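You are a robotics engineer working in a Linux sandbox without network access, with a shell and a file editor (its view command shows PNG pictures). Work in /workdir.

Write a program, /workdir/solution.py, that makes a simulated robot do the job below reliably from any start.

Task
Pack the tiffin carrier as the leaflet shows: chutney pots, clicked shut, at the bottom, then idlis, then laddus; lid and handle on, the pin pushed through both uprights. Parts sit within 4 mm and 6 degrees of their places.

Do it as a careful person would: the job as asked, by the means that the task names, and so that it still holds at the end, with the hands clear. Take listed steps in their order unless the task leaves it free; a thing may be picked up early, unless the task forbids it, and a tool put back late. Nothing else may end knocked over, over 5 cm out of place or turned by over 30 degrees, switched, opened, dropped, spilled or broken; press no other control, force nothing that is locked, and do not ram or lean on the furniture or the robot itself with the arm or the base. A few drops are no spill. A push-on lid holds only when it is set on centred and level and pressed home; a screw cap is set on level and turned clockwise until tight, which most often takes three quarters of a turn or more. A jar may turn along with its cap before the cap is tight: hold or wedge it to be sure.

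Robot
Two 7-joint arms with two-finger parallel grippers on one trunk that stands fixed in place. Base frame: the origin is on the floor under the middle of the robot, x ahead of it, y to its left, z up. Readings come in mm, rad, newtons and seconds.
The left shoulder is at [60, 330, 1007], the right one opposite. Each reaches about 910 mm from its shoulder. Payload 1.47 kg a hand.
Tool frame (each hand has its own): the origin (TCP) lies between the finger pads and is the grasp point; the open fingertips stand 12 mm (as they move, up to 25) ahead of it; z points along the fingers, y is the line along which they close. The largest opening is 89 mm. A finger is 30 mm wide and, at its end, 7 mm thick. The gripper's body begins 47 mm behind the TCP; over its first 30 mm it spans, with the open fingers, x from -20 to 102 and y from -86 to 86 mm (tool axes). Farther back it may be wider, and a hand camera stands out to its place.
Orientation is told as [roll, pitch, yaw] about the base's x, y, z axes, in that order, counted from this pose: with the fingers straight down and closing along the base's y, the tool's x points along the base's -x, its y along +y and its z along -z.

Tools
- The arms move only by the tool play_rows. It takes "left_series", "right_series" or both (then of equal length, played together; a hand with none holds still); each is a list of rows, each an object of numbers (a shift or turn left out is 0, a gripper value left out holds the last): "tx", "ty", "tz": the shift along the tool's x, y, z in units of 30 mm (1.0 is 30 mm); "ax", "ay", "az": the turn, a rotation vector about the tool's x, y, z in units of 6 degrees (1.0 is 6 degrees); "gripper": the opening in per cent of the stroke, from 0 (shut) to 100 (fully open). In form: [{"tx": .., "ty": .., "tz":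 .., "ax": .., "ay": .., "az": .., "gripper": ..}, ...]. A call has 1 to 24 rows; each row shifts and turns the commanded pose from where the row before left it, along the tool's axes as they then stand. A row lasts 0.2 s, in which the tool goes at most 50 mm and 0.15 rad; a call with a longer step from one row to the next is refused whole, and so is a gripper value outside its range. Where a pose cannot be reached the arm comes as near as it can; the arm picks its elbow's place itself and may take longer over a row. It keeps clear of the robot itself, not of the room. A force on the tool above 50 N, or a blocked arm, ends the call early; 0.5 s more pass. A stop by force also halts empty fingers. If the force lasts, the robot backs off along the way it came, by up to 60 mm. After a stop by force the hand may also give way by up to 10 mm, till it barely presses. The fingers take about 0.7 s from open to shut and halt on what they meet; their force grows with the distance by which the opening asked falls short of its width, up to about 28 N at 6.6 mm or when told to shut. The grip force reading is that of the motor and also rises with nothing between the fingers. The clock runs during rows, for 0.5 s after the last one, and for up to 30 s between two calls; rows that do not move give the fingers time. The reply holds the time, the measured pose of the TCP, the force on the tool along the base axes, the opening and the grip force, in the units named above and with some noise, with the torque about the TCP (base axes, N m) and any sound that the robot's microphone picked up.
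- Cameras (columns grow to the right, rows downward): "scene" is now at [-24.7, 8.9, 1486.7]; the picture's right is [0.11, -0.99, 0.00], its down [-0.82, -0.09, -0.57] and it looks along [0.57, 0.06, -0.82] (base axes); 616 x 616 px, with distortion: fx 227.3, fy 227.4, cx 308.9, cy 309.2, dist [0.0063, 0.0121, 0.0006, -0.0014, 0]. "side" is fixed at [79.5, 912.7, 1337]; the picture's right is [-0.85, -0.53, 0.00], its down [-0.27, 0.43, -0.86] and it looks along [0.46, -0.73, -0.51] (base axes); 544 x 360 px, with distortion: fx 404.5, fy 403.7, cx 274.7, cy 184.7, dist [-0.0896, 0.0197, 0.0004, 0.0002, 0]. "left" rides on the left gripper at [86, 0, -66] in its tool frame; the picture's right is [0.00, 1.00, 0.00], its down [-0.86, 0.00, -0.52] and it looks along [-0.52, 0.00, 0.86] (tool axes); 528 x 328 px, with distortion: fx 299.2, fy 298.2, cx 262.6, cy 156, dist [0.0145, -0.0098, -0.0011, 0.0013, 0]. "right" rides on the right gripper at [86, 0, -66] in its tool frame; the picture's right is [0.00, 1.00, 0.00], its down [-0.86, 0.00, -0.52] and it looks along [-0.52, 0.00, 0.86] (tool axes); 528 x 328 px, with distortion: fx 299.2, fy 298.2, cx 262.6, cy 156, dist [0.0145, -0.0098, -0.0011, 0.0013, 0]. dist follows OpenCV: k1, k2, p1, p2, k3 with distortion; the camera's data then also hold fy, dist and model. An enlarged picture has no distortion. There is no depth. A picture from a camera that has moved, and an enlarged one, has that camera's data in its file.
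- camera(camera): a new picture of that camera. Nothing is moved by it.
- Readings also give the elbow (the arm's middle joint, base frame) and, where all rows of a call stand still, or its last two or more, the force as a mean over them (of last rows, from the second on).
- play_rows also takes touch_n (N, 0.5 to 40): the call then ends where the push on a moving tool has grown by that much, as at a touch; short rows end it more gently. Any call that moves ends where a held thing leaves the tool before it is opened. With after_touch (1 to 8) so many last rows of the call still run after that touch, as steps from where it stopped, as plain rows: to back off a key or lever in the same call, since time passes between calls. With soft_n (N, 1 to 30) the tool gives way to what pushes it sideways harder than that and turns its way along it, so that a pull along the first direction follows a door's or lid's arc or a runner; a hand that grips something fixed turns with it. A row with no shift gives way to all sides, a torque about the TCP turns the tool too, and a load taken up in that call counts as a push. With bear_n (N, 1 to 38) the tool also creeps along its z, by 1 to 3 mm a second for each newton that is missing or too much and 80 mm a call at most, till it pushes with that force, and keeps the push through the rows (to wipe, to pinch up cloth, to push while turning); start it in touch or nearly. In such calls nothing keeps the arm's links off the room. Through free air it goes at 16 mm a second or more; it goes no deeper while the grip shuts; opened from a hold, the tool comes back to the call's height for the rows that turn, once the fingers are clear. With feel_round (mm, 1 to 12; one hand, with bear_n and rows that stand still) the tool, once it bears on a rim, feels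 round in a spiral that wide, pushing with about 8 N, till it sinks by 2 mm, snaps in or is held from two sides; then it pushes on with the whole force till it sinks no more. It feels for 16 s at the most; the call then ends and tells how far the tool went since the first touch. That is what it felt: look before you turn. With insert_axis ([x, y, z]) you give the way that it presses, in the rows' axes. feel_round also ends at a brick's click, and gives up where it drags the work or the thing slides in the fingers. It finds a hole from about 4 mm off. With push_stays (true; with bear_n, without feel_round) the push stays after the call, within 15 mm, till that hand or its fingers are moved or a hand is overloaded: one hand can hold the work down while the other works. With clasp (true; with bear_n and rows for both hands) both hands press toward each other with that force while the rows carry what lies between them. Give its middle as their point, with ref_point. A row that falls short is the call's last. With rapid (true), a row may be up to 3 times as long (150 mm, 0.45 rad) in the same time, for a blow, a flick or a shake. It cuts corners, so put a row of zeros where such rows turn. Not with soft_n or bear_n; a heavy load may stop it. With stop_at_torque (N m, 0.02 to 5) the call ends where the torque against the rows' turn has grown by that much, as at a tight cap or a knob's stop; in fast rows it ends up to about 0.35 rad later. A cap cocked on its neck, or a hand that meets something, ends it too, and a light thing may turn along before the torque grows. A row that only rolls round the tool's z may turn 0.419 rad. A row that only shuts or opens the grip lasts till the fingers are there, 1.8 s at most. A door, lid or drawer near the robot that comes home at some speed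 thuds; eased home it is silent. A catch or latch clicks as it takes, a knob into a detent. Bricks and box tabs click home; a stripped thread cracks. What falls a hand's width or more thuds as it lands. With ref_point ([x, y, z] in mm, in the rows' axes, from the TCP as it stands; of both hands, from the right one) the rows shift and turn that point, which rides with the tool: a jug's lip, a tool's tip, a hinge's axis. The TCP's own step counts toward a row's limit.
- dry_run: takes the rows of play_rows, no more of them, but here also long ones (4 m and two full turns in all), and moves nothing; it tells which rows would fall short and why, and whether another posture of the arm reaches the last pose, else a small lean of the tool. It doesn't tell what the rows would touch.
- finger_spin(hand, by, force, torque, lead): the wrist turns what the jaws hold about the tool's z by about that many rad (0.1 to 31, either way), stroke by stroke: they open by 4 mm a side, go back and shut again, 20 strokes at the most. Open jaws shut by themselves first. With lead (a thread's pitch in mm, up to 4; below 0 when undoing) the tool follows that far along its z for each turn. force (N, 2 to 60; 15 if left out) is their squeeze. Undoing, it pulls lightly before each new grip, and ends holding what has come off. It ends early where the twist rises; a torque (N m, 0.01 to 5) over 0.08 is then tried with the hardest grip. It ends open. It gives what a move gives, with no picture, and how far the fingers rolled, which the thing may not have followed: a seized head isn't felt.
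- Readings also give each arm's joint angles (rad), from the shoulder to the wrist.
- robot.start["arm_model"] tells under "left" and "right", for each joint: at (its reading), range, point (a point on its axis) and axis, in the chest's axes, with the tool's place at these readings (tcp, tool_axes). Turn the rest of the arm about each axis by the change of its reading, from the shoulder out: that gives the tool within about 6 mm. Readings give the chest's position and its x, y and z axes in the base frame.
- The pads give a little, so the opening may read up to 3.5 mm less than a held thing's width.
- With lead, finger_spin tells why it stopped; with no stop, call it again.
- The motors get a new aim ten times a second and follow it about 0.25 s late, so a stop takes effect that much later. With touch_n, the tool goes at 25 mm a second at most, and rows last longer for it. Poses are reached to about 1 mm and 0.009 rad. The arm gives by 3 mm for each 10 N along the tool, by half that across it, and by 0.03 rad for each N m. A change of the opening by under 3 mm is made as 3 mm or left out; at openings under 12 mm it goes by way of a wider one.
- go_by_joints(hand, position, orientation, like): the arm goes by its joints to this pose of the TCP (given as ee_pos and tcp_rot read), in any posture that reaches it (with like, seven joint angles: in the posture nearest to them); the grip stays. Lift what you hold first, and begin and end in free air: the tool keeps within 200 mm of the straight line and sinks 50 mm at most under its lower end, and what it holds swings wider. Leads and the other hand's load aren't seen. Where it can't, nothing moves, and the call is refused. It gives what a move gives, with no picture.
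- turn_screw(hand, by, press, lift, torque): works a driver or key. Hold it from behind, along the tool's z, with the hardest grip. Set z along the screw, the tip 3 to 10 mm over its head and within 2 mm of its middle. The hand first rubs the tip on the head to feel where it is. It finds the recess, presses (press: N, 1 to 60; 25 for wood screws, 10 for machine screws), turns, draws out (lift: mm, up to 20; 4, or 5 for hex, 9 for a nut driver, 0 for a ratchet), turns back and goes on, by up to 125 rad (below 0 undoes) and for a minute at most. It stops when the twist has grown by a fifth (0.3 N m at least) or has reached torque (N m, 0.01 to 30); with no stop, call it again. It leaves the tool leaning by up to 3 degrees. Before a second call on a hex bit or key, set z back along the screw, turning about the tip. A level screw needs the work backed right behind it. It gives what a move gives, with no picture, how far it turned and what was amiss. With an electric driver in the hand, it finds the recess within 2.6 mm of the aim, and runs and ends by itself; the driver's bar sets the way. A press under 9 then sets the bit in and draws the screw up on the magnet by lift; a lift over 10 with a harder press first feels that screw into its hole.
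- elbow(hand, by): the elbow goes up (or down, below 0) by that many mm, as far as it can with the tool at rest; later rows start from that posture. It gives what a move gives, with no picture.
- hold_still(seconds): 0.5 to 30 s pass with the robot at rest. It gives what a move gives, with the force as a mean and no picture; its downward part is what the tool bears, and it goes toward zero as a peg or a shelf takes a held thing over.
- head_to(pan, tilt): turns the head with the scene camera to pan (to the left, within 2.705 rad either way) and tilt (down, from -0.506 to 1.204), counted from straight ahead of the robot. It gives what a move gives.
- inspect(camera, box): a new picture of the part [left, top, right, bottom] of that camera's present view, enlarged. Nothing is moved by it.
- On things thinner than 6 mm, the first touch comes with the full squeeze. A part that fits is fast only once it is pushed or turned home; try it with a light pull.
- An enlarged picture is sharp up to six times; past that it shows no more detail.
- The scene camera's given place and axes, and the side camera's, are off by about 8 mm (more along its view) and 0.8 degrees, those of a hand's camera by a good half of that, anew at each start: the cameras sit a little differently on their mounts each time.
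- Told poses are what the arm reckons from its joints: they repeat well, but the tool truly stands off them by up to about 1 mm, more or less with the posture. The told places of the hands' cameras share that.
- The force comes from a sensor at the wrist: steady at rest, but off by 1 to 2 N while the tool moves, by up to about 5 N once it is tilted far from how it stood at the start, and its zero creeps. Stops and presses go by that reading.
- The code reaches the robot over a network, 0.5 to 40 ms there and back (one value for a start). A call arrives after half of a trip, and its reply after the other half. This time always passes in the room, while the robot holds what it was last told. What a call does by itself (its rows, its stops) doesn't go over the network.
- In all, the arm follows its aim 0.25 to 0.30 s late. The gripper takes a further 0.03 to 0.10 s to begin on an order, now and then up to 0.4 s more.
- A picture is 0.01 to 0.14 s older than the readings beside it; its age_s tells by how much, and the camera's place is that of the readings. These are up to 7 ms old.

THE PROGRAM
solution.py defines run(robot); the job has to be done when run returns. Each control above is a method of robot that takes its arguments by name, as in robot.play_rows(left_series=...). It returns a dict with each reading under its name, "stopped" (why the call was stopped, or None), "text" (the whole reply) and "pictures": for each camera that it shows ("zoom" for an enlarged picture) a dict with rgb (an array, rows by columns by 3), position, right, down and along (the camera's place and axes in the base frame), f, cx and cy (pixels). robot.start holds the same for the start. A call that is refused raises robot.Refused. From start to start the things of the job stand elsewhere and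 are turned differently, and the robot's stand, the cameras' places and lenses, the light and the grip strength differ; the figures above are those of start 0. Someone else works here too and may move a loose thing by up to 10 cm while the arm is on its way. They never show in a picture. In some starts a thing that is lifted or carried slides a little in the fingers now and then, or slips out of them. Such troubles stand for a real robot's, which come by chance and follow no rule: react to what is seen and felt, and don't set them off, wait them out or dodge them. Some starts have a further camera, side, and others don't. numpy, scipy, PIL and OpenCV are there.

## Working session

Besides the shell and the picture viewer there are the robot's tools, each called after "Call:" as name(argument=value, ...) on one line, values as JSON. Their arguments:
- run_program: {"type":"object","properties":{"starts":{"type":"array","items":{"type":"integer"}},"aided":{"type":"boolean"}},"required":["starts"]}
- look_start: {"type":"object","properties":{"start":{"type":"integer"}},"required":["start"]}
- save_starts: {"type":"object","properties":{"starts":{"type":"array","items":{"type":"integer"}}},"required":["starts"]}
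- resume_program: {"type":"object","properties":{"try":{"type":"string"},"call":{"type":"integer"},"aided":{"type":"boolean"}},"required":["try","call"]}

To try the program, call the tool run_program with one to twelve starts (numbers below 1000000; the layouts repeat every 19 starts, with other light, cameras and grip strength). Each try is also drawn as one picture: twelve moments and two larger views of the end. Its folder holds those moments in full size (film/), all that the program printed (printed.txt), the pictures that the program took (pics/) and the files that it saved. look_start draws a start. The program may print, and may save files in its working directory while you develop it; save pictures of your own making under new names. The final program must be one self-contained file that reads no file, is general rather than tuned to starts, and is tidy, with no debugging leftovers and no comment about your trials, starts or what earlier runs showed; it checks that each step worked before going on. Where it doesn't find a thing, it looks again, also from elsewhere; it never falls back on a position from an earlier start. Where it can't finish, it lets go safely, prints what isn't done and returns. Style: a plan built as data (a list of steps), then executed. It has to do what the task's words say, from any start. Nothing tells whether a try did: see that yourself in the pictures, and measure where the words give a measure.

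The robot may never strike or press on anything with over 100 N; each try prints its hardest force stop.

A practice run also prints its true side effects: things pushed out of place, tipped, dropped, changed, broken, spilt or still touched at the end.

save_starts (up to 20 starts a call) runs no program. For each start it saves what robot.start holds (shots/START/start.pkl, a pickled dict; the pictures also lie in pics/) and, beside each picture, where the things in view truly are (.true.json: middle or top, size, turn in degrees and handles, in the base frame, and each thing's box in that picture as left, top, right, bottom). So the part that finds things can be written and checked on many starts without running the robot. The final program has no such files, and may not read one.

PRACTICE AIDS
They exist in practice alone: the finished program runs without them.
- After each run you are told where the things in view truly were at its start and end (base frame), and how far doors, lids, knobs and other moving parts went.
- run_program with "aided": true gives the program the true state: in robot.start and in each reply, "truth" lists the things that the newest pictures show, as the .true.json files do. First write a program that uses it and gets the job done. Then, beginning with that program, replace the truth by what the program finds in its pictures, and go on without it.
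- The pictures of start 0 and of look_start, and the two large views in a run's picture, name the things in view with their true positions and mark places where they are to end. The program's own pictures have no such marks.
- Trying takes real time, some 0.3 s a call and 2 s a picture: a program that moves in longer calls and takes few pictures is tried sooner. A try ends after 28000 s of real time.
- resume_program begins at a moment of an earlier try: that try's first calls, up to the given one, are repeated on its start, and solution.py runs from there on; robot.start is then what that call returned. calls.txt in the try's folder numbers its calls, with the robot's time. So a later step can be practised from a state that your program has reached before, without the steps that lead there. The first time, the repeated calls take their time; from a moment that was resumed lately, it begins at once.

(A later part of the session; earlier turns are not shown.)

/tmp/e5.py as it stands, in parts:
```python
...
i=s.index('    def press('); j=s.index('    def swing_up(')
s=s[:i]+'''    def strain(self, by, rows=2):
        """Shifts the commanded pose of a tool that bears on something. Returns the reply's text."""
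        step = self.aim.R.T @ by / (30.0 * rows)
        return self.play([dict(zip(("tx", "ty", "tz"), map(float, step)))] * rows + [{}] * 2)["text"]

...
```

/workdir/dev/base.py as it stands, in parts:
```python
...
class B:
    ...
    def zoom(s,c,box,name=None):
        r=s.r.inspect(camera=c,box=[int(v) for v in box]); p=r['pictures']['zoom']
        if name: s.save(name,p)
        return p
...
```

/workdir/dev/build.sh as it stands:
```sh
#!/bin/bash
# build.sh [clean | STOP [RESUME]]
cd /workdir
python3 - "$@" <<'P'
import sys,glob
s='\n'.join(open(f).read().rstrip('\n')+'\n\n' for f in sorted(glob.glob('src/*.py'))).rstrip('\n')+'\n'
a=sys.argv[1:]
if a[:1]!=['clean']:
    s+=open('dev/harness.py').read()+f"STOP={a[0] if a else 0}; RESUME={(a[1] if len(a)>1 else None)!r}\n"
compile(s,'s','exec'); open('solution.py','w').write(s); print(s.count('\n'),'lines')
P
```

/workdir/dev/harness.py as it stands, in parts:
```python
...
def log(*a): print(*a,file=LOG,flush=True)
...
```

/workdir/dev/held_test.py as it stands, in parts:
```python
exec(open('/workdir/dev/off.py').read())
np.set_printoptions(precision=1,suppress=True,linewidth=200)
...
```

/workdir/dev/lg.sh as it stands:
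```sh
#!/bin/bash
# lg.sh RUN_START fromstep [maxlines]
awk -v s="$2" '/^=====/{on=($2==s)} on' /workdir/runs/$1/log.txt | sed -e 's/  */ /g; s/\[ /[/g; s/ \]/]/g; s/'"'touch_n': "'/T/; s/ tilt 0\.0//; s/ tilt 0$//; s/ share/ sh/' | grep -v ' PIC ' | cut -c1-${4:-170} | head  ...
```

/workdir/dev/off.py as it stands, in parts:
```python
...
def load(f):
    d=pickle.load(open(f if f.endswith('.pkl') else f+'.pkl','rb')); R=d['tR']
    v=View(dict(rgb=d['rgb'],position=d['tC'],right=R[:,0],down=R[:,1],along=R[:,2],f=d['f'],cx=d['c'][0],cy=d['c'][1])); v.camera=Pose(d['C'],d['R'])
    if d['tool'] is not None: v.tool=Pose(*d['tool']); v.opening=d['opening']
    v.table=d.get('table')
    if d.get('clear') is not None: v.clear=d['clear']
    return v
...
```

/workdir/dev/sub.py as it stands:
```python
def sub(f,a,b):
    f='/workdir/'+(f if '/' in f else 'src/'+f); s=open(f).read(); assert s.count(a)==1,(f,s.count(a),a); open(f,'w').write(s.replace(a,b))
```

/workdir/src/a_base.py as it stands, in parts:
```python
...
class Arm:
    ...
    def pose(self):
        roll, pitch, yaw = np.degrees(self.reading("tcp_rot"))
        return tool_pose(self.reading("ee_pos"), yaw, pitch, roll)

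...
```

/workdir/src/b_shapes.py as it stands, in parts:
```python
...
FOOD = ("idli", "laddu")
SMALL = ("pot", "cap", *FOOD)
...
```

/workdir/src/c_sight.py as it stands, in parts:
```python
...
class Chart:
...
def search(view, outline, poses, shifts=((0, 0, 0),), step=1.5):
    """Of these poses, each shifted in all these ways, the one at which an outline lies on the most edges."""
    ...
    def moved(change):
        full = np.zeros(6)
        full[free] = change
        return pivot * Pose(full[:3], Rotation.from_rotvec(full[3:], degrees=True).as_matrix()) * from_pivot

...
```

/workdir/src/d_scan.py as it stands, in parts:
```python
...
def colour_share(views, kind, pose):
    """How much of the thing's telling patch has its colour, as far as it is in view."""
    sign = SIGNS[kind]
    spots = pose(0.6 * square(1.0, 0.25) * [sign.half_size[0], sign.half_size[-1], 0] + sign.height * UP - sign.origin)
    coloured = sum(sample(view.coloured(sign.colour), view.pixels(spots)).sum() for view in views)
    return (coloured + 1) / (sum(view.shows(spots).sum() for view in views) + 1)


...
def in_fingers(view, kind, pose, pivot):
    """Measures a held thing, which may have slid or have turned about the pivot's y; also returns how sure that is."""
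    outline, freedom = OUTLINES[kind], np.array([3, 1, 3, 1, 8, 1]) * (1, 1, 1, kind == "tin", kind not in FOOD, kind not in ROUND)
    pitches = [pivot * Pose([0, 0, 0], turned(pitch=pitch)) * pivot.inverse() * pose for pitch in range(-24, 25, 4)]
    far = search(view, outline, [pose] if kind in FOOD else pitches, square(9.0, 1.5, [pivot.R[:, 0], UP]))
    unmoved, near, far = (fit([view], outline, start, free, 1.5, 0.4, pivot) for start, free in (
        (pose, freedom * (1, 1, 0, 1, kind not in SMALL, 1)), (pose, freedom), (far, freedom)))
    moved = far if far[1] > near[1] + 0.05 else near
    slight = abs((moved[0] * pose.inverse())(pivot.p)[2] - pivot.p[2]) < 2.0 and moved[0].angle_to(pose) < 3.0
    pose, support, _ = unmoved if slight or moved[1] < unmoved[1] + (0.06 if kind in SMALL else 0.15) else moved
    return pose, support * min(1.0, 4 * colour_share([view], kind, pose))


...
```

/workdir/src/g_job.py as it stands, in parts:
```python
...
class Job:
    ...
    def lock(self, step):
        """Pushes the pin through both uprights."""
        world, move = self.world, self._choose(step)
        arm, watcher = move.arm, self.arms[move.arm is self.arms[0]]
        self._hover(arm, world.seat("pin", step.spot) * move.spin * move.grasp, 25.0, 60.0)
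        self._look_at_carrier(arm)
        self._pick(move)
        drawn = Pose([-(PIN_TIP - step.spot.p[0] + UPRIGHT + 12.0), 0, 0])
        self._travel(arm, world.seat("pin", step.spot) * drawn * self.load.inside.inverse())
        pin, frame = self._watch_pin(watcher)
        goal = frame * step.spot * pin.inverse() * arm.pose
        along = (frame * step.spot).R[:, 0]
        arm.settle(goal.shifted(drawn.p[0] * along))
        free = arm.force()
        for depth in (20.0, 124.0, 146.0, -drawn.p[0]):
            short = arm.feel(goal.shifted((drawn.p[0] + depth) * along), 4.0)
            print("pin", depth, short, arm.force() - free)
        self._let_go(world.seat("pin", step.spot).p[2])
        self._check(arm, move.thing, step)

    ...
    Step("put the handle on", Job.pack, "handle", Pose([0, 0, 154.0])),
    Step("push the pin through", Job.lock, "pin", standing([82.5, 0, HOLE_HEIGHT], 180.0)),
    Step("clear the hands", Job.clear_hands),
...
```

View /tmp/a.png

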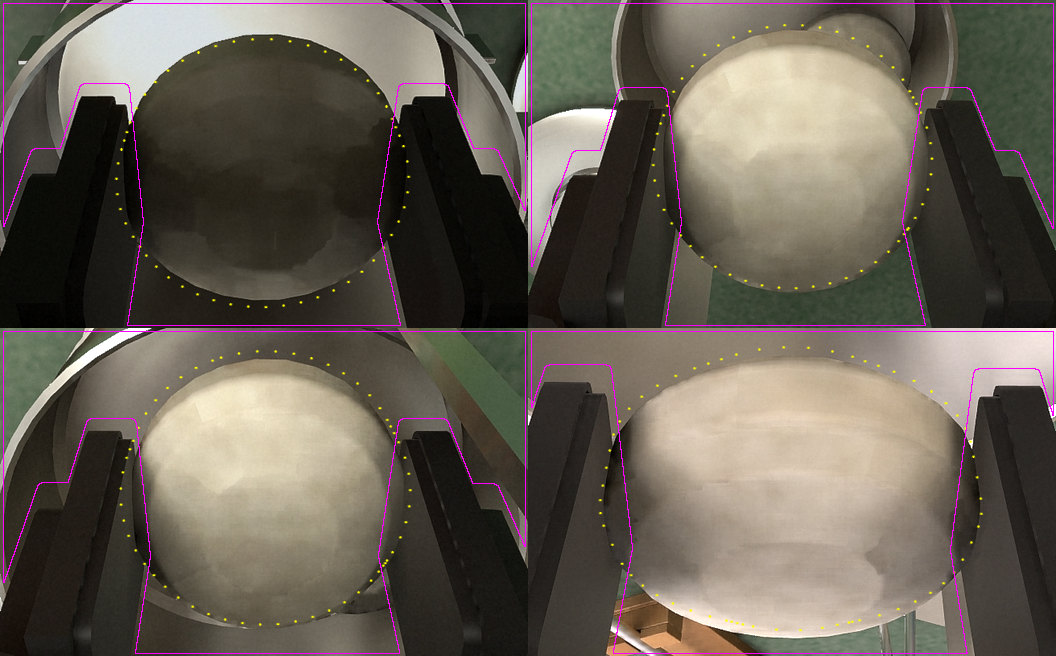

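```bash
cd /workdir; cat > /tmp/e.py <<'E'
exec(open('/workdir/dev/sub.py').read())
sub('d_scan.py','''    pose, support, _ = unmoved if slight or moved[1] < unmoved[1] + (0.06 if kind in SMALL else 0.15) else moved
    return pose, support * min(1.0, 4 * colour_share([view], kind, pose))
''','''    found, support, _ = unmoved if slight or moved[1] < unmoved[1] + (0.06 if kind in ("pot", "cap") else 0.15) else moved
    if kind in FOOD and np.linalg.norm(found.p - pose.p) < 2.4:       # no two pieces have quite the same shape
        found = pose
    return found, support * min(1.0, 4 * colour_share([view], kind, found))
''')
E
python3 /tmp/e.py; dev/build.sh 0 /workdir/runs/033_start19/state13.pkl; sed -n 295,299p runs/033_start19/calls.txt
```

```text
2039 lines
295 475.4 s play_rows
296 475.4 s inspect
297 475.5 s inspect
298 483.0 s play_rows
299 483.8 s play_rows
```

Call:
resume_program(try="033_start19", call=297, aided=true)

```text
start 19: the program ran to its end; ended at 810 s after 208 calls; force stops 0; side effects: none; picture: runs/034_start19/film.png
truly, at the start (base frame, mm): tiffin carrier frame middle [632.0, 66.0, 830.0], turned -94.0 degrees; tiffin tin middle [727.0, 236.0, 764.0], turned -114.0 degrees; tiffin tin middle [700.0, 453.0, 764.0], turned -94.0 degrees; tiffin tin middle [532.0, 516.0, 764.0], turned 103.0 degrees; green chutney pot middle [510.0, 304.0, 755.0], turned 73.0 degrees; small idli middle [739.0, -88.0, 755.0], turned -74.0 degrees; boondi laddu middle [670.0, -113.0, 761.0], turned -74.0 degrees; green chutney pot middle [536.0, 184.0, 755.0], turned 71.0 degrees; small idli middle [760.0, -162.0, 755.0], turned -74.0 degrees; boondi laddu middle [690.0, -182.0, 761.0], turned -74.0 degrees; green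 chutney pot middle [498.0, 88.0, 755.0], turned -150.0 degrees; small idli middle [782.0, -236.0, 755.0], turned -74.0 degrees; boondi laddu middle [710.0, -251.0, 761.0], turned -74.0 degrees; tiffin lid middle [482.0, -44.0, 749.0], turned 0.0 degrees; tiffin handle middle [455.0, -383.0, 769.0], turned -8.0 degrees; tiffin locking pin middle [496.0, -232.0, 756.0], turned -169.0 degrees
truly, at the end (base frame, mm): tiffin carrier frame middle [504.0, 107.0, 830.0], turned -91.0 degrees; tiffin tin middle [506.0, 105.0, 768.0], turned -90.0 degrees; tiffin tin middle [505.0, 107.0, 812.0], turned 90.0 degrees; tiffin tin middle [504.0, 108.0, 856.0], turned 90.0 degrees; green chutney pot middle [492.0, 79.0, 763.0], turned 134.0 degrees; small idli middle [535.0, 106.0, 803.0], turned -109.0 degrees; boondi laddu middle [528.0, 109.0, 854.0], turned -106.0 degrees; green chutney pot middle [491.0, 130.0, 763.0], turned 22.0 degrees; small idli middle [490.0, 133.0, 803.0], turned 49.0 degrees; boondi laddu middle [492.0, 130.0, 854.0], turned -25.0 degrees; green chutney pot middle [535.0, 104.0, 763.0], turned -88.0 degrees; small idli middle [490.0, 82.0, 803.0], turned -156.0 degrees; boondi laddu middle [491.0, 86.0, 854.0], turned 95.0 degrees; tiffin lid middle [505.0, 106.0, 884.0], turned 180.0 degrees; tiffin handle middle [504.0, 107.0, 923.0], turned 89.0 degrees; tiffin locking pin middle [504.0, 99.0, 901.0], turned 180.0 degrees
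put tin 3 in the frame: the tin is not in the fingers as it should be
pin 20.0 -0.15836681896920943 [ 0.5  0.  -0.4]
pin 124.0 -0.15961259958087903 [ 0.3  0.2 -0.1]
pin 146.0 -0.15596316727575626 [ 1.3  0.3 -0.1]
pin 153.5 0.2438525182259391 [ 1.6  0.  -0.1]
```

```bash
cd /workdir; grep -E "=====|CHECK|TROUBLE|held|plan " runs/034_start19/log.txt | sed -e 's/  */ /g; s/\[ /[/g; s/ \]/]/g' | cut -c1-200; dev/lg.sh 034_start19 20 70; cat runs/034_start19/printed.txt | tail
```

```text
===== 13 pack idli 3 call 0 t 0 cpu 1
 plan idli [780.9 -236.8 743.9] ('right', array([-37.8, -12. , -0.]), array([-120., -12., 0.]), np.float64(11.8)) 1.6 s
8 play r 4 t 491.7 [776.4 -233.6 772.6] [-37.6 -11.7 0.] F [0.1 -0.1 -0.2] w 44.9 1.1 ['stopped in row 4 the held thing left the tool; the commanded ']
 held idli moved [0. 0. 0.] turn [0. 0. 0.] sure 0.70 ERR idli [0.9 -1.3 0.7] -0 tilt 0 WAS idli [0.9 -1.3 0.7] -0 tilt 0
 held idli moved [0. 0. 0.] turn [0. 0. 0.] sure 0.74 ERR idli [0.9 -0.7 0.5] -0 tilt 0 WAS idli [0.9 -0.7 0.5] -0 tilt 0
 CHECK pack idli 3 seen [1.1 -0.1 0.] TRUE [-1. -0.5 0.] yaw -65.0 tilt 0
===== 14 put tin 3 in the frame call 25 t 510.9 cpu 4
 plan tin [533. 515.8 739.9] ('left', array([116.9, 0. , 0.]), array([105., 0., 0.]), np.float64(1.0)) 0.2 s
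 held tin moved [-0.1 0.4 -0.2] turn [-0.2 0.4 -0.3] sure 0.33 ERR tin [0. -2.6 0.9] 2 tilt 0 WAS tin [0.4 -2.4 1.1] 2 tilt 0
!!! TROUBLE the tin is not in the fingers as it should be
 plan tin [532.5 519. 739.9] ('left', array([115.1, 0. , 0.]), array([102.2, 0. , 0.]), np.float64(1.0)) 0.2 s
 held tin moved [-2.2 0.7 0.3] turn [0.3 1.8 0.1] sure 0.39 ERR tin [0.2 -4.4 0.5] 3 tilt 0 WAS tin [0.3 -2.1 0.2] 3 tilt 0
 held tin moved [8. -0.3 -0.8] turn [0.8 -6.7 -1.1] sure 0.69 ERR tin [-2. 4.3 7.7] 1 tilt 6 WAS tin [-0.4 -3.5 8.6] 2 tilt 6
 CHECK put tin 3 in the frame seen [2.3 1.9 0.] TRUE [-2. -1. 0.] yaw 1.0 tilt 0
===== 15 pack laddu 1 call 86 t 608.7 cpu 12
 plan laddu [670. -113.7 743.9] ('right', array([-145.9, 0. , 0.]), array([-178.9, 0. , 0.]), np.float64(4.1)) 2.7 s
 held laddu moved [0. 0. 0.] turn [0. 0. 0.] sure 0.99 ERR laddu [0. -0.8 -0.] 0 tilt 0 WAS laddu [0. -0.8 -0.] 0 tilt 0
 held laddu moved [0. 0. 0.] turn [0. 0. 0.] sure 0.84 ERR laddu [0.4 -0.3 0.7] 0 tilt 0 WAS laddu [0.4 -0.3 0.7] 0 tilt 0
 CHECK pack laddu 1 seen [-0.2 1.2 0.] TRUE [-1.1 3.4 0.] yaw -15.0 tilt 0
===== 16 pack laddu 2 call 105 t 638.6 cpu 16
 plan laddu [690. -183. 743.9] ('right', array([70.1, -8. , -0.]), array([119.2, -8. , 0.]), np.float64(6.0)) 1.6 s
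 held laddu moved [0. 0. 0.] turn [0. 0. 0.] sure 0.75 ERR laddu [0.9 -1.2 -0.1] 0 tilt 0 WAS laddu [0.9 -1.2 -0.1] 0 tilt 0
 held laddu moved [0. 0. 0.] turn [0. 0. 0.] sure 0.67 ERR laddu [0.6 -0.7 -0.2] 0 tilt 0 WAS laddu [0.6 -0.7 -0.2] 0 tilt 0
 CHECK pack laddu 2 seen [1.7 1.7 0.] TRUE [3.3 -0.3 0.] yaw 66.0 tilt 0
===== 17 pack laddu 3 call 126 t 669.5 cpu 18
 plan laddu [709.7 -252.3 743.9] ('right', array([70.1, -8. , -0.]), array([-125.2, -8. , 0.]), np.float64(6.2)) 0.9 s
 held laddu moved [0. 0. 0.] turn [0. 0. 0.] sure 0.72 ERR laddu [1.6 0.1 0.2] -0 tilt 0 WAS laddu [1.6 0.1 0.2] -0 tilt 0
 held laddu moved [0. 0. 0.] turn [0. 0. 0.] sure 0.59 ERR laddu [1.5 0.3 0.3] 0 tilt 0 WAS laddu [1.5 0.3 0.3] 0 tilt 0
 CHECK pack laddu 3 seen [2.1 1.3 0.] TRUE [0.4 -1.7 0.] yaw 6.0 tilt 0
===== 18 put the lid on call 149 t 703.0 cpu 20
 plan lid [482.8 -44. 739.9] ('right', array([90., 0., 0.]), array([-91.5, 0. , 0.]), np.float64(1.5)) 0.7 s
 held lid moved [0.1 0.1 -0.] turn [-0. -0.4 0.] sure 0.84 ERR lid [1. -0.7 -0.2] 0 tilt 0 WAS lid [0.9 -0.6 -0.2] 0 tilt 0
 CHECK put the lid on seen [0.1 -0.3 0.] TRUE [0. 0. 0.] yaw -89.0 tilt 0
===== 19 put the handle on call 166 t 735.7 cpu 21
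 plan handle [454.7 -384.3 739.9] ('right', array([172.1, 0. , 0.]), array([-90.5, 0. , 0.]), np.float64(1.7)) 0.0 s
 held handle moved [-0. -0.2 0.] turn [0. 0.7 0.2] sure 0.45 ERR handle [-0.1 -1.9 -0.6] 0 tilt 0 WAS handle [0.1 -1.9 -0.7] 0 tilt 0
 CHECK put the handle on seen [-0.5 -0.3 0.] TRUE [-1. -1. 0.] yaw 0.0 tilt 0
===== 20 push the pin through call 181 t 759.7 cpu 22
 plan pin [513.3 -304.8 755.9] ('right', array([-77.1, 0. , 0.]), array([-90.7, 0. , 0.]), np.float64(2.5)) 0.0 s
 CHECK push the pin through seen [2.9 -0.7 0.] TRUE [74.5 -0.1 -9.5] yaw -89.0 tilt 90
===== 21 clear the hands call 206 t 803.6 cpu 22
===== 20 push the pin through call 181 t 759.7 cpu 22
 plan pin [513.3 -304.8 755.9] ('right', array([-77.1, 0. , 0.]), array([-90.7, 0. , 0.]), np.float64(2.5)) 0.0 s
182 play r 5 t 761.5 [503.5 18. 1017.1] [-90.4 -0.4 -0.1] F [-0.1 0.1 -0.1] w 59.5 0.0 
 fit lid [505.5 104.6 874.9] yaw 179.5 d [-0.1 0.1 0.] sup 0.56 sh 0.38 ERR lid [0.5 -1.4 -0.1] -1
 fit upright [505.3 105.5 739.9] yaw -90.7 d [-0. 0.6 0.] sup 0.85 sh 0.50 ERR frame [0.3 -0.5 -0.1] 0
184 play r 18 t 765.8 [514.7 -309.7 826.5] [-77.2 -0.1 -0.1] F [-0.2 -0.2 0.] w 33.6 0.0 
 fit pin [513.6 -305.3 755.9] yaw 103.0 d [0.2 1.1 0.] sup 0.80 sh 0.62 ERR pin [0.8 -0.8 7.9] -88 tilt 90
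186 play r 10 {T4.0} t 769.2 [514.9 -310.2 771.4] [-77.2 -0.1 0.] F [-0.1 -0.1 0.1] w 33.6 0.1 
 short 0.5
187 play r 2 t 770.3 [514.9 -310.1 771.4] [-76.9 -0.1 0.] F [-0.3 0.1 0.] w 15.6 28.1 
188 play r 5 t 771.9 [514.7 -310.2 826.9] [-76.9 -0.1 0.] F [-0.2 0. -0.2] w 15.6 27.8 
189 play r 18 t 776.1 [502.6 -135.2 917.5] [-90.3 -0.1 0.] F [-0.2 0. -0.4] w 15.6 27.8 
190 play l 16 t 780.0 [581.7 139.3 1078.6] [-139.8 -10. -0.3] F [0.4 0.2 -0.1] w 88.8 0.1 
192 play l 15 t 784.4 [370.5 -37.5 1003.6] [-139.6 79.9 0.4] F [-0.2 0.1 0.1] w 88.8 0.2 
 fit upright [503.9 105.3 739.1] yaw -89.8 d [-1.4 -0.1 -0.9] sup 0.56 sh 1.00 ERR frame [-1.1 -0.7 -0.9] 1
 fit shaft [500.9 -131.3 901.7] yaw 89.6 d [-1.5 -0.9 -0.6] sup 0.61 sh 0.69 ERR pin [-0.5 -1.8 6.7] -28 tilt 90
194 play r 1 t 785.3 [506.2 -134.6 917.8] [-89.8 -0.1 0.] F [-0.3 0. -0.1] w 15.6 28.0 
195 hold [-0.2, 0.1, 0.1] 0.1 [-0.5, -0.1, -0.1] 28.4 
196 play r 7 {T4.0} t 788.2 [505.6 -114.5 918.1] [-89.7 -0.1 0.] F [-0.2 0. -0.4] w 15.6 27.8 
 short -0.2
197 hold [-0.1, 0.1, -0.1] 0.1 [0.0, -0.1, -0.5] 27.5 
198 play r 14 {T4.0} t 794.4 [504.7 -10.5 918.] [-89.7 -0.1 0.] F [-0.3 0.1 -0.2] w 15.6 28.3 
 short -0.2
199 hold [-0.2, 0.1, 0.1] 0.1 [-0.2, 0.1, -0.2] 27.7 
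200 play r 7 {T4.0} t 797.5 [505.5 11.5 917.6] [-89.7 -0.2 0.] F [0.9 -0.3 0.] w 15.6 28.0 
 short -0.2
201 hold [-0.2, 0.1, 0.0] 0.0 [0.8, 0.2, -0.2] 28.0 
202 play r 4 {T4.0} t 799.9 [505.3 18.6 917.6] [-89.7 -0.2 0.1] F [1.1 -0.5 -0.2] w 15.6 28.0 
 short 0.2
203 hold [-0.2, 0.2, 0.0] 0.1 [1.1, -0.1, -0.2] 28.1 
204 play r 2 t 802.0 [504.8 18.8 917.4] [-89.7 -0.2 0.1] F [-0.2 -0.1 0.2] w 28.3 0.0 
205 play r 5 t 803.6 [505. 19. 972.9] [-89.7 -0.1 0.1] F [-0.2 0. -0.4] w 28.3 0.0 
 fit pin [505.1 25.9 902.4] yaw 89.7 d [-0.1 0.8 0.] sup 0.64 sh 0.61 ERR pin [1.4 1.4 9.4] 90 tilt 90
 CHECK push the pin through seen [2.9 -0.7 0.] TRUE [74.5 -0.1 -9.5] yaw -89.0 tilt 90
put tin 3 in the frame: the tin is not in the fingers as it should be
pin 20.0 -0.15836681896920943 [ 0.5  0.  -0.4]
pin 124.0 -0.15961259958087903 [ 0.3  0.2 -0.1]
pin 146.0 -0.15596316727575626 [ 1.3  0.3 -0.1]
pin 153.5 0.2438525182259391 [ 1.6  0.  -0.1]
```

View /workdir/runs/034_start19/film.png

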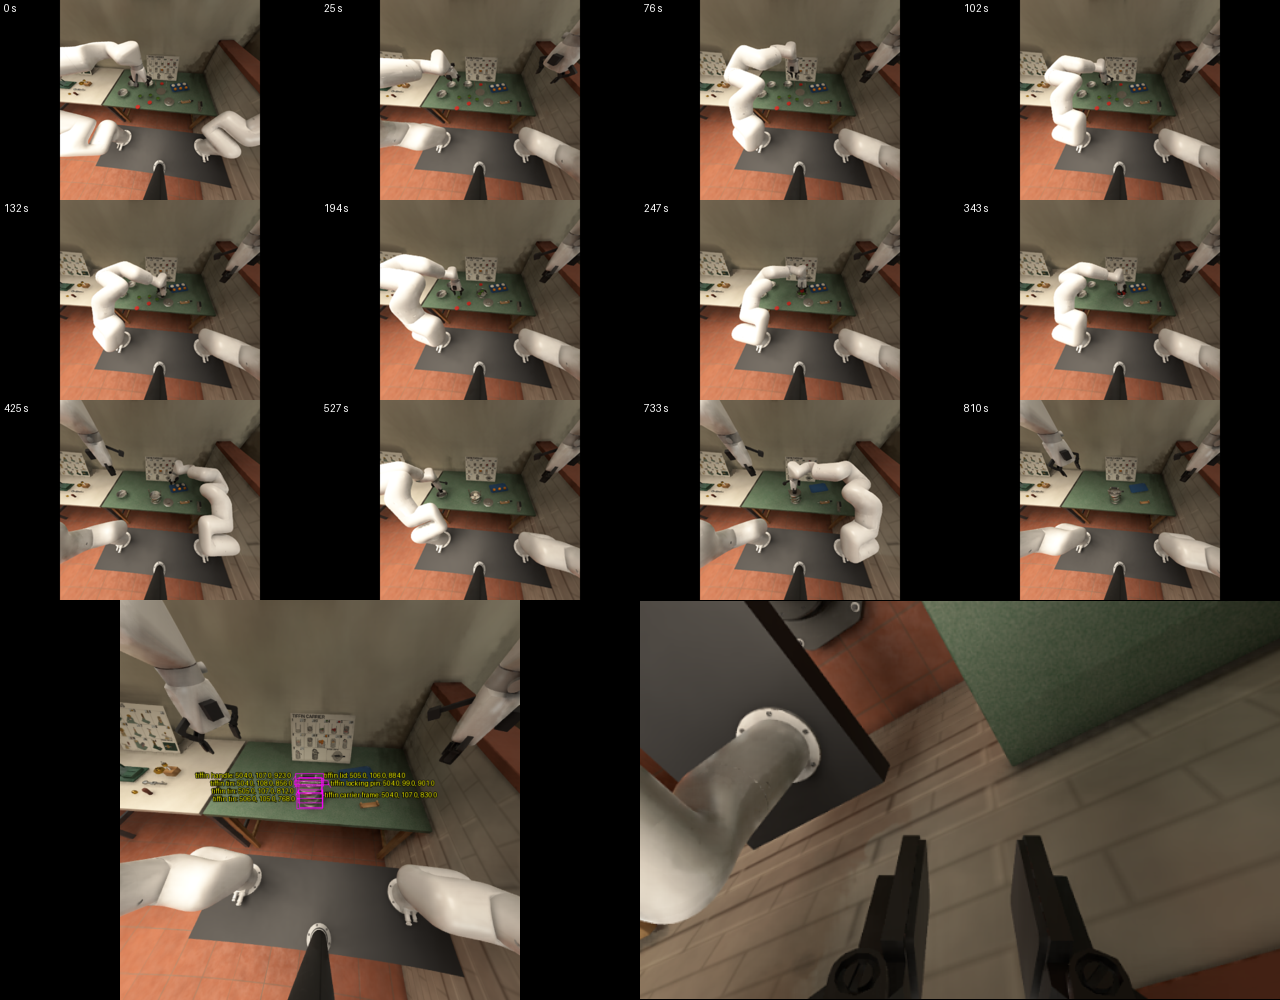

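```bash
cd /workdir; ls shots/0 shots/0/pics; python3 -c "
import json
d=json.load(open('shots/0/pics/000_scene.true.json')); 
print(type(d), d.keys() if isinstance(d,dict) else len(d))
T=d['things'] if isinstance(d,dict) else d
for t in T: print(t)
for k in d:
  if k!='things': print(k,d[k])
" | cut -c1-330; ls runs/034_start19 runs/034_start19/film
```

```text
shots/0:
pics
start.pkl

shots/0/pics:
000_left.json
000_left.png
000_left.true.json
000_right.json
000_right.png
000_right.true.json
000_scene.json
000_scene.png
000_scene.true.json
000_side.json
000_side.png
000_side.true.json
<class 'dict'> dict_keys(['time_s', 'things'])
{'name': 'tiffin carrier frame', 'centre': [632.0, 66.0, 830.0], 'size': [127.0, 120.0, 180.0], 'yaw': -94.0, 'tilt': 0, 'foot_top_z': [740.0, 920.0], 'box': [300, 246, 334, 291]}
{'name': 'tiffin tin', 'centre': [727.0, 236.0, 764.0], 'size': [134.0, 118.0, 48.0], 'yaw': -114.0, 'tilt': 0, 'foot_top_z': [740.0, 788.0], 'box': [269, 245, 294, 271]}
{'name': 'tiffin tin', 'centre': [700.0, 453.0, 764.0], 'size': [134.0, 118.0, 48.0], 'yaw': -94.0, 'tilt': 0, 'foot_top_z': [740.0, 788.0], 'box': [217, 250, 248, 271]}
{'name': 'tiffin tin', 'centre': [532.0, 516.0, 764.0], 'size': [134.0, 118.0, 48.0], 'yaw': 103.0, 'tilt': 0, 'foot_top_z': [740.0, 788.0], 'box': [186, 270, 222, 298]}
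{'name': 'green chutney pot', 'centre': [510.0, 304.0, 755.0], 'size': [44.0, 44.0, 30.0], 'yaw': 73.0, 'tilt': 0, 'foot_top_z': [740.0, 770.0], 'box': [249, 289, 260, 301]}
{'name': 'small idli', 'centre': [739.0, -88.0, 755.0], 'size': [48.0, 46.0, 22.0], 'yaw': -74.0, 'tilt': 0, 'foot_top_z': [744.0, 766.0], 'box': [347, 260, 357, 268]}
{'name': 'boondi laddu', 'centre': [670.0, -113.0, 761.0], 'size': [38.0, 36.0, 34.0], 'yaw': -74.0, 'tilt': 0, 'foot_top_z': [744.0, 778.0], 'box': [353, 270, 362, 279]}
{'name': 'green chutney pot', 'centre': [536.0, 184.0, 755.0], 'size': [44.0, 44.0, 30.0], 'yaw': 71.0, 'tilt': 0, 'foot_top_z': [740.0, 770.0], 'box': [279, 287, 290, 299]}
{'name': 'small idli', 'centre': [760.0, -162.0, 755.0], 'size': [48.0, 46.0, 22.0], 'yaw': -74.0, 'tilt': 0, 'foot_top_z': [744.0, 766.0], 'box': [363, 257, 374, 267]}
{'name': 'boondi laddu', 'centre': [690.0, -182.0, 761.0], 'size': [38.0, 36.0, 34.0], 'yaw': -74.0, 'tilt': 0, 'foot_top_z': [744.0, 778.0], 'box': [369, 268, 378, 277]}
{'name': 'green chutney pot', 'centre': [498.0, 87.0, 755.0], 'size': [44.0, 44.0, 30.0], 'yaw': -150.0, 'tilt': 0, 'foot_top_z': [740.0, 770.0], 'box': [301, 296, 312, 309]}
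{'name': 'small idli', 'centre': [782.0, -236.0, 755.0], 'size': [48.0, 46.0, 22.0], 'yaw': -74.0, 'tilt': 0, 'foot_top_z': [744.0, 766.0], 'box': [379, 256, 390, 264]}
{'name': 'boondi laddu', 'centre': [710.0, -251.0, 761.0], 'size': [38.0, 36.0, 34.0], 'yaw': -74.0, 'tilt': 0, 'foot_top_z': [744.0, 778.0], 'box': [385, 266, 395, 275]}
{'name': 'tiffin lid', 'centre': [482.0, -44.0, 749.0], 'size': [117.0, 117.0, 19.0], 'yaw': 0.0, 'tilt': 0, 'foot_top_z': [740.0, 759.0], 'box': [324, 298, 354, 324]}
{'name': 'tiffin handle', 'centre': [455.0, -383.0, 769.0], 'size': [138.0, 30.0, 59.0], 'yaw': -8.0, 'tilt': 0, 'foot_top_z': [740.0, 799.0], 'box': [424, 310, 438, 343]}
{'name': 'tiffin locking pin', 'centre': [496.0, -232.0, 756.0], 'size': [16.0, 16.0, 174.0], 'yaw': -169.0, 'tilt': 90, 'foot_top_z': [748.0, 764.0], 'box': [367, 308, 411, 314]}
time_s 0.0
runs/034_start19:
calls.txt
film
film.png
log.txt
pics
printed.txt
solution.py
state13.pkl
state14.pkl
state15.pkl
state16.pkl
state17.pkl
state18.pkl
state19.pkl
state20.pkl
state21.pkl
v

runs/034_start19/film:
00_0s.png
01_25s.png
02_76s.png
03_102s.png
04_132s.png
05_194s.png
06_247s.png
07_343s.png
08_425s.png
09_527s.png
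10_733s.png
11_810s.png
```

```bash
cd /workdir; python3 -c "
import cv2
a=cv2.imread('runs/034_start19/film.png'); c=a[750:830,270:350]; c=cv2.resize(c,None,fx=7,fy=7,interpolation=cv2.INTER_NEAREST)
b=cv2.imread('start0/pics/000_scene.png'); print(b.shape); d=cv2.resize(b[225:305,277:357],None,fx=7,fy=7,interpolation=cv2.INTER_NEAREST)
import numpy as np; cv2.imwrite('/tmp/a.png',np.hstack([c,d]))
"; ls pics | head -30; ls /tmp/*leaf* pics/*leaf* 2>/dev/null
```

```text
(616, 616, 3)
```

View /tmp/a.png

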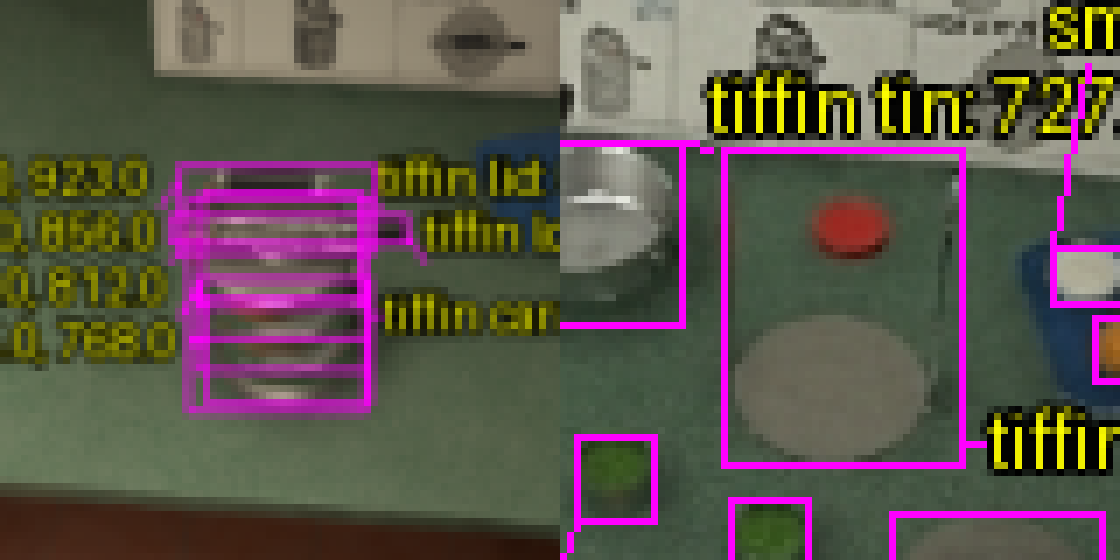

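```bash
cd /workdir; ls runs; ls runs/002_start0 runs/002_start0/pics | head -60; ls /tmp/*.png | head -80
```

```text
002_start0
003_start0
004_start0
005_start0
006_start0
007_start0
008_start0
009_start0
010_start0
011_start0
012_start20
012_start22
012_start23
012_start27
013_start20
013_start23
013_start25
013_start27
013_start30
013_start32
013_start34
013_start35
013_start36
014_start0
015_start0
016_start0
017_start0
018_start0
019_start0
020_start0
021_start0
022_start0
023_start0
024_start19
024_start21
027_start19
027_start21
027_start49
028_start21
029_start19
029_start30
030_start19
030_start30
031_start19
031_start30
032_start30
033_start19
033_start30
034_start19
runs/002_start0:
calls.txt
film
film.png
pics
printed.txt
solution.py

runs/002_start0/pics:
000_left.json
000_left.png
000_right.json
000_right.png
000_scene.json
000_scene.png
000_side.json
000_side.png
001_zoom.json
001_zoom.png
003_left.json
003_left.png
004_zoom.json
004_zoom.png
005_zoom.json
005_zoom.png
007_left.json
007_left.png
008_zoom.json
008_zoom.png
011_zoom.json
011_zoom.png
012_zoom.json
012_zoom.png
013_zoom.json
013_zoom.png
/tmp/a.png
/tmp/b.png
/tmp/c.png
```

```bash
cd /workdir; python3 - <<'E'
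import glob,cv2,numpy as np
fs=[f for r in ('002','003','004') for f in sorted(glob.glob(f'runs/{r}_start0/pics/*zoom.png'))][:48]
ims=[]
for f in fs:
    im=cv2.resize(cv2.imread(f),(176,110)); cv2.putText(im,f[5:8]+':'+f[-12:-9],(2,12),0,.4,(0,255,255)); ims.append(im)
while len(ims)%7: ims.append(ims[0]*0)
cv2.imwrite('/tmp/a.png',np.vstack([np.hstack(ims[i:i+7]) for i in range(0,len(ims),7)]))
E
```

```text
(no output)
```

View /tmp/a.png

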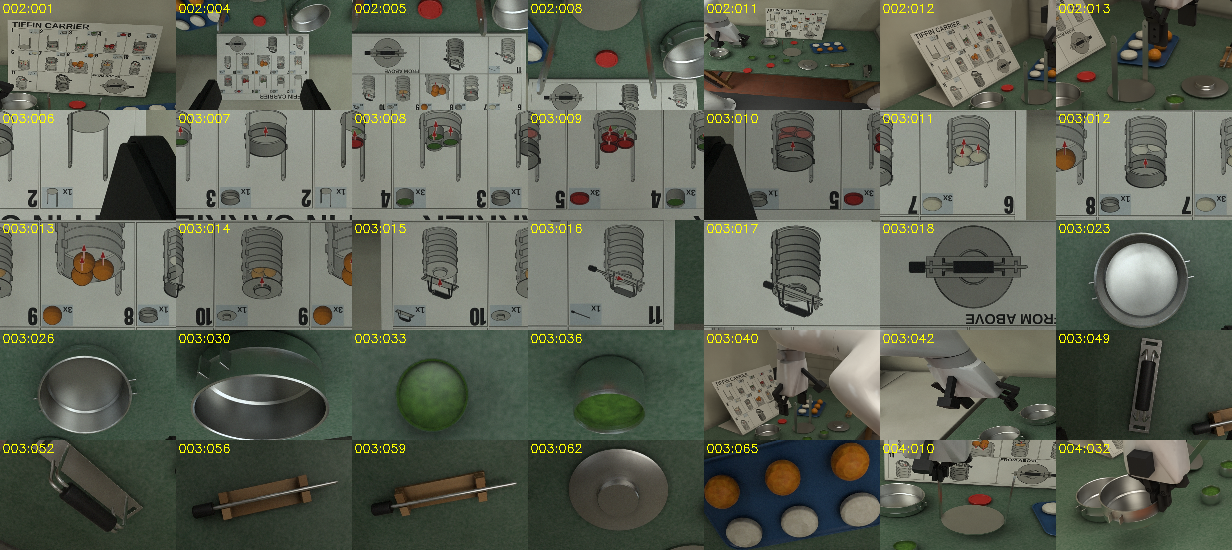

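```bash
cd /workdir; cat > /tmp/l1.py <<'E'
exec(open('/workdir/dev/off.py').read())
ims=[]
for n in (18,17,16,8,11,13):
    im=cv2.imread(f'/workdir/runs/003_start0/pics/{n:03d}_zoom.png'); ims.append(cv2.rotate(im,cv2.ROTATE_180))
big=cv2.resize(ims[0],None,fx=2.3,fy=2.3,interpolation=cv2.INTER_CUBIC)
for x in range(0,528,20): cv2.putText(big,str(x),(int(x*2.3)-10,740),0,.35,(255,0,0)); cv2.line(big,(int((x+.5)*2.3),745),(int((x+.5)*2.3),754),(255,0,0))
row=np.hstack([i[:,140:-140] for i in ims[1:]]); row=cv2.resize(row,(big.shape[1],int(row.shape[0]*big.shape[1]/row.shape[1])))
cv2.imwrite('/tmp/a.png',np.vstack([big,row]))
E
python3 /tmp/l1.py
```

```text
(no output)
```

View /tmp/a.png

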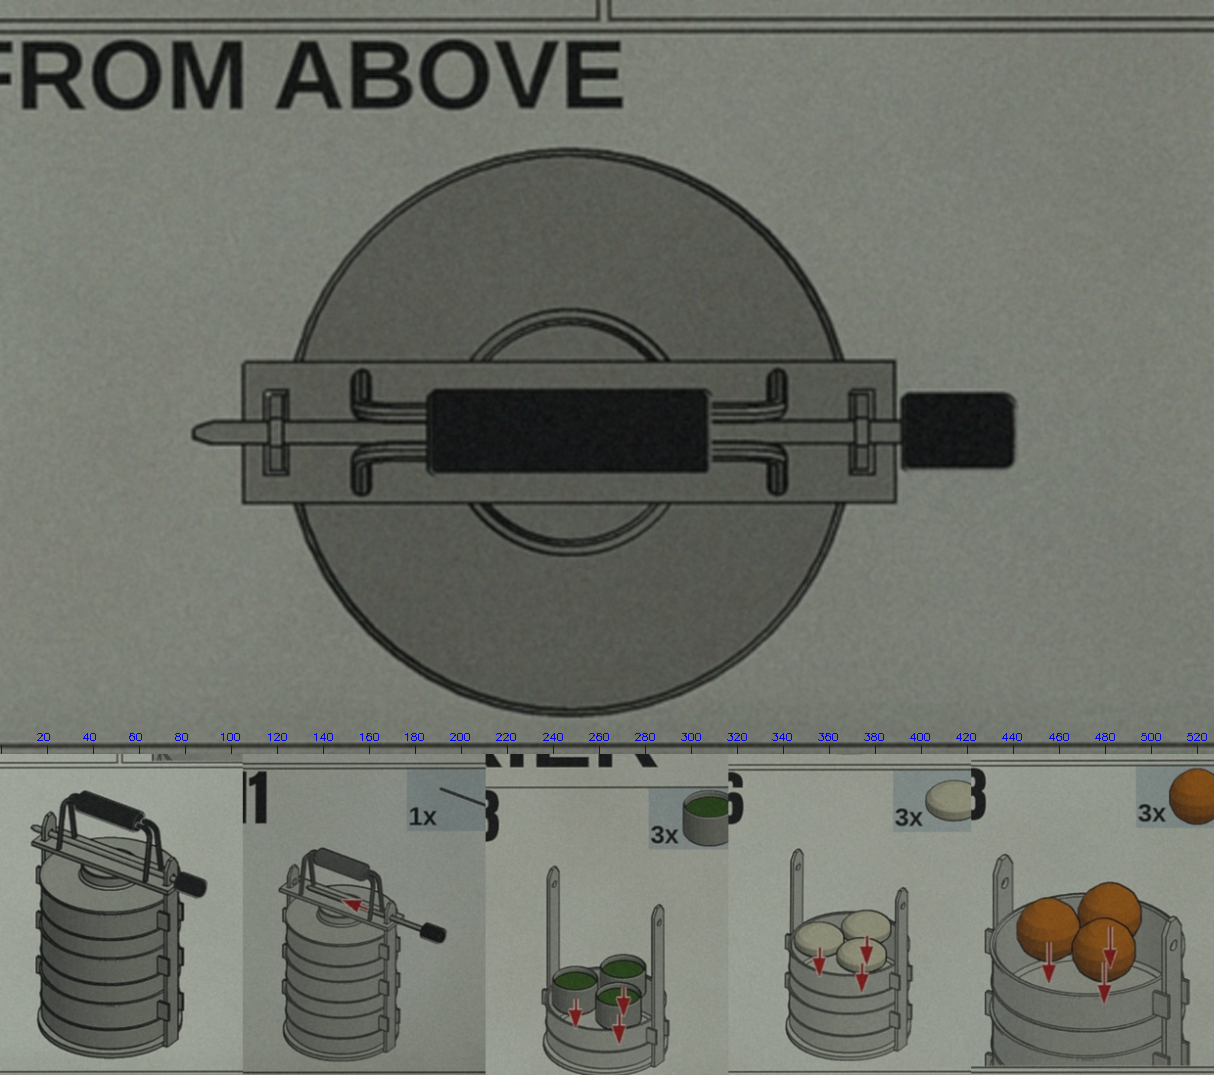

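```bash
cd /workdir; sed -i 's/standing(\[82.5, 0, HOLE_HEIGHT\]/standing([82.2, 0, HOLE_HEIGHT]/' src/g_job.py; sed -i 's/            print("pin", depth, short, arm.force() - free)/            arm.force()/' src/g_job.py; dev/build.sh 0
cat > dev/sum.py <<'E'
import sys,glob,re,os
# sum.py RUNPREFIX : troubles and large errors
for d in sorted(glob.glob(f'/workdir/runs/{sys.argv[1]}*')):
    L=open(d+'/log.txt').read().split('\n'); step=None; out=[]; last=0; worst=[]
    for l in L:
        if l.startswith('====='): step=l.split()[1]; t=l.split(' t ')[-1]
        m=re.match(r'(\d+) ',l); last=m.group(1) if m else last
        if 'TROUBLE' in l: out.append(f'   [{step}@{last}] '+l[12:110])
        m=re.search(r'CHECK (.*) seen \[(.*?)\](?: TRUE \[(.*?)\])?',l)
        if m:
            s=[float(x) for x in m.group(2).split()]; tr=[float(x) for x in m.group(3).split()] if m.group(3) else None
            if tr and step=='20': tr[0]-=74.5
            f=lambda a:'%.1f'%((a[0]**2+a[1]**2)**.5)
            worst.append(f"{step}:{f(s)}"+(f"/{f(tr)}" if tr and step not in '678' else ''))
    print(os.path.basename(d),'last step',step,t); print('  ',' '.join(worst)); print('\n'.join(out)) if out else 0
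E
```

```text
2039 lines
```

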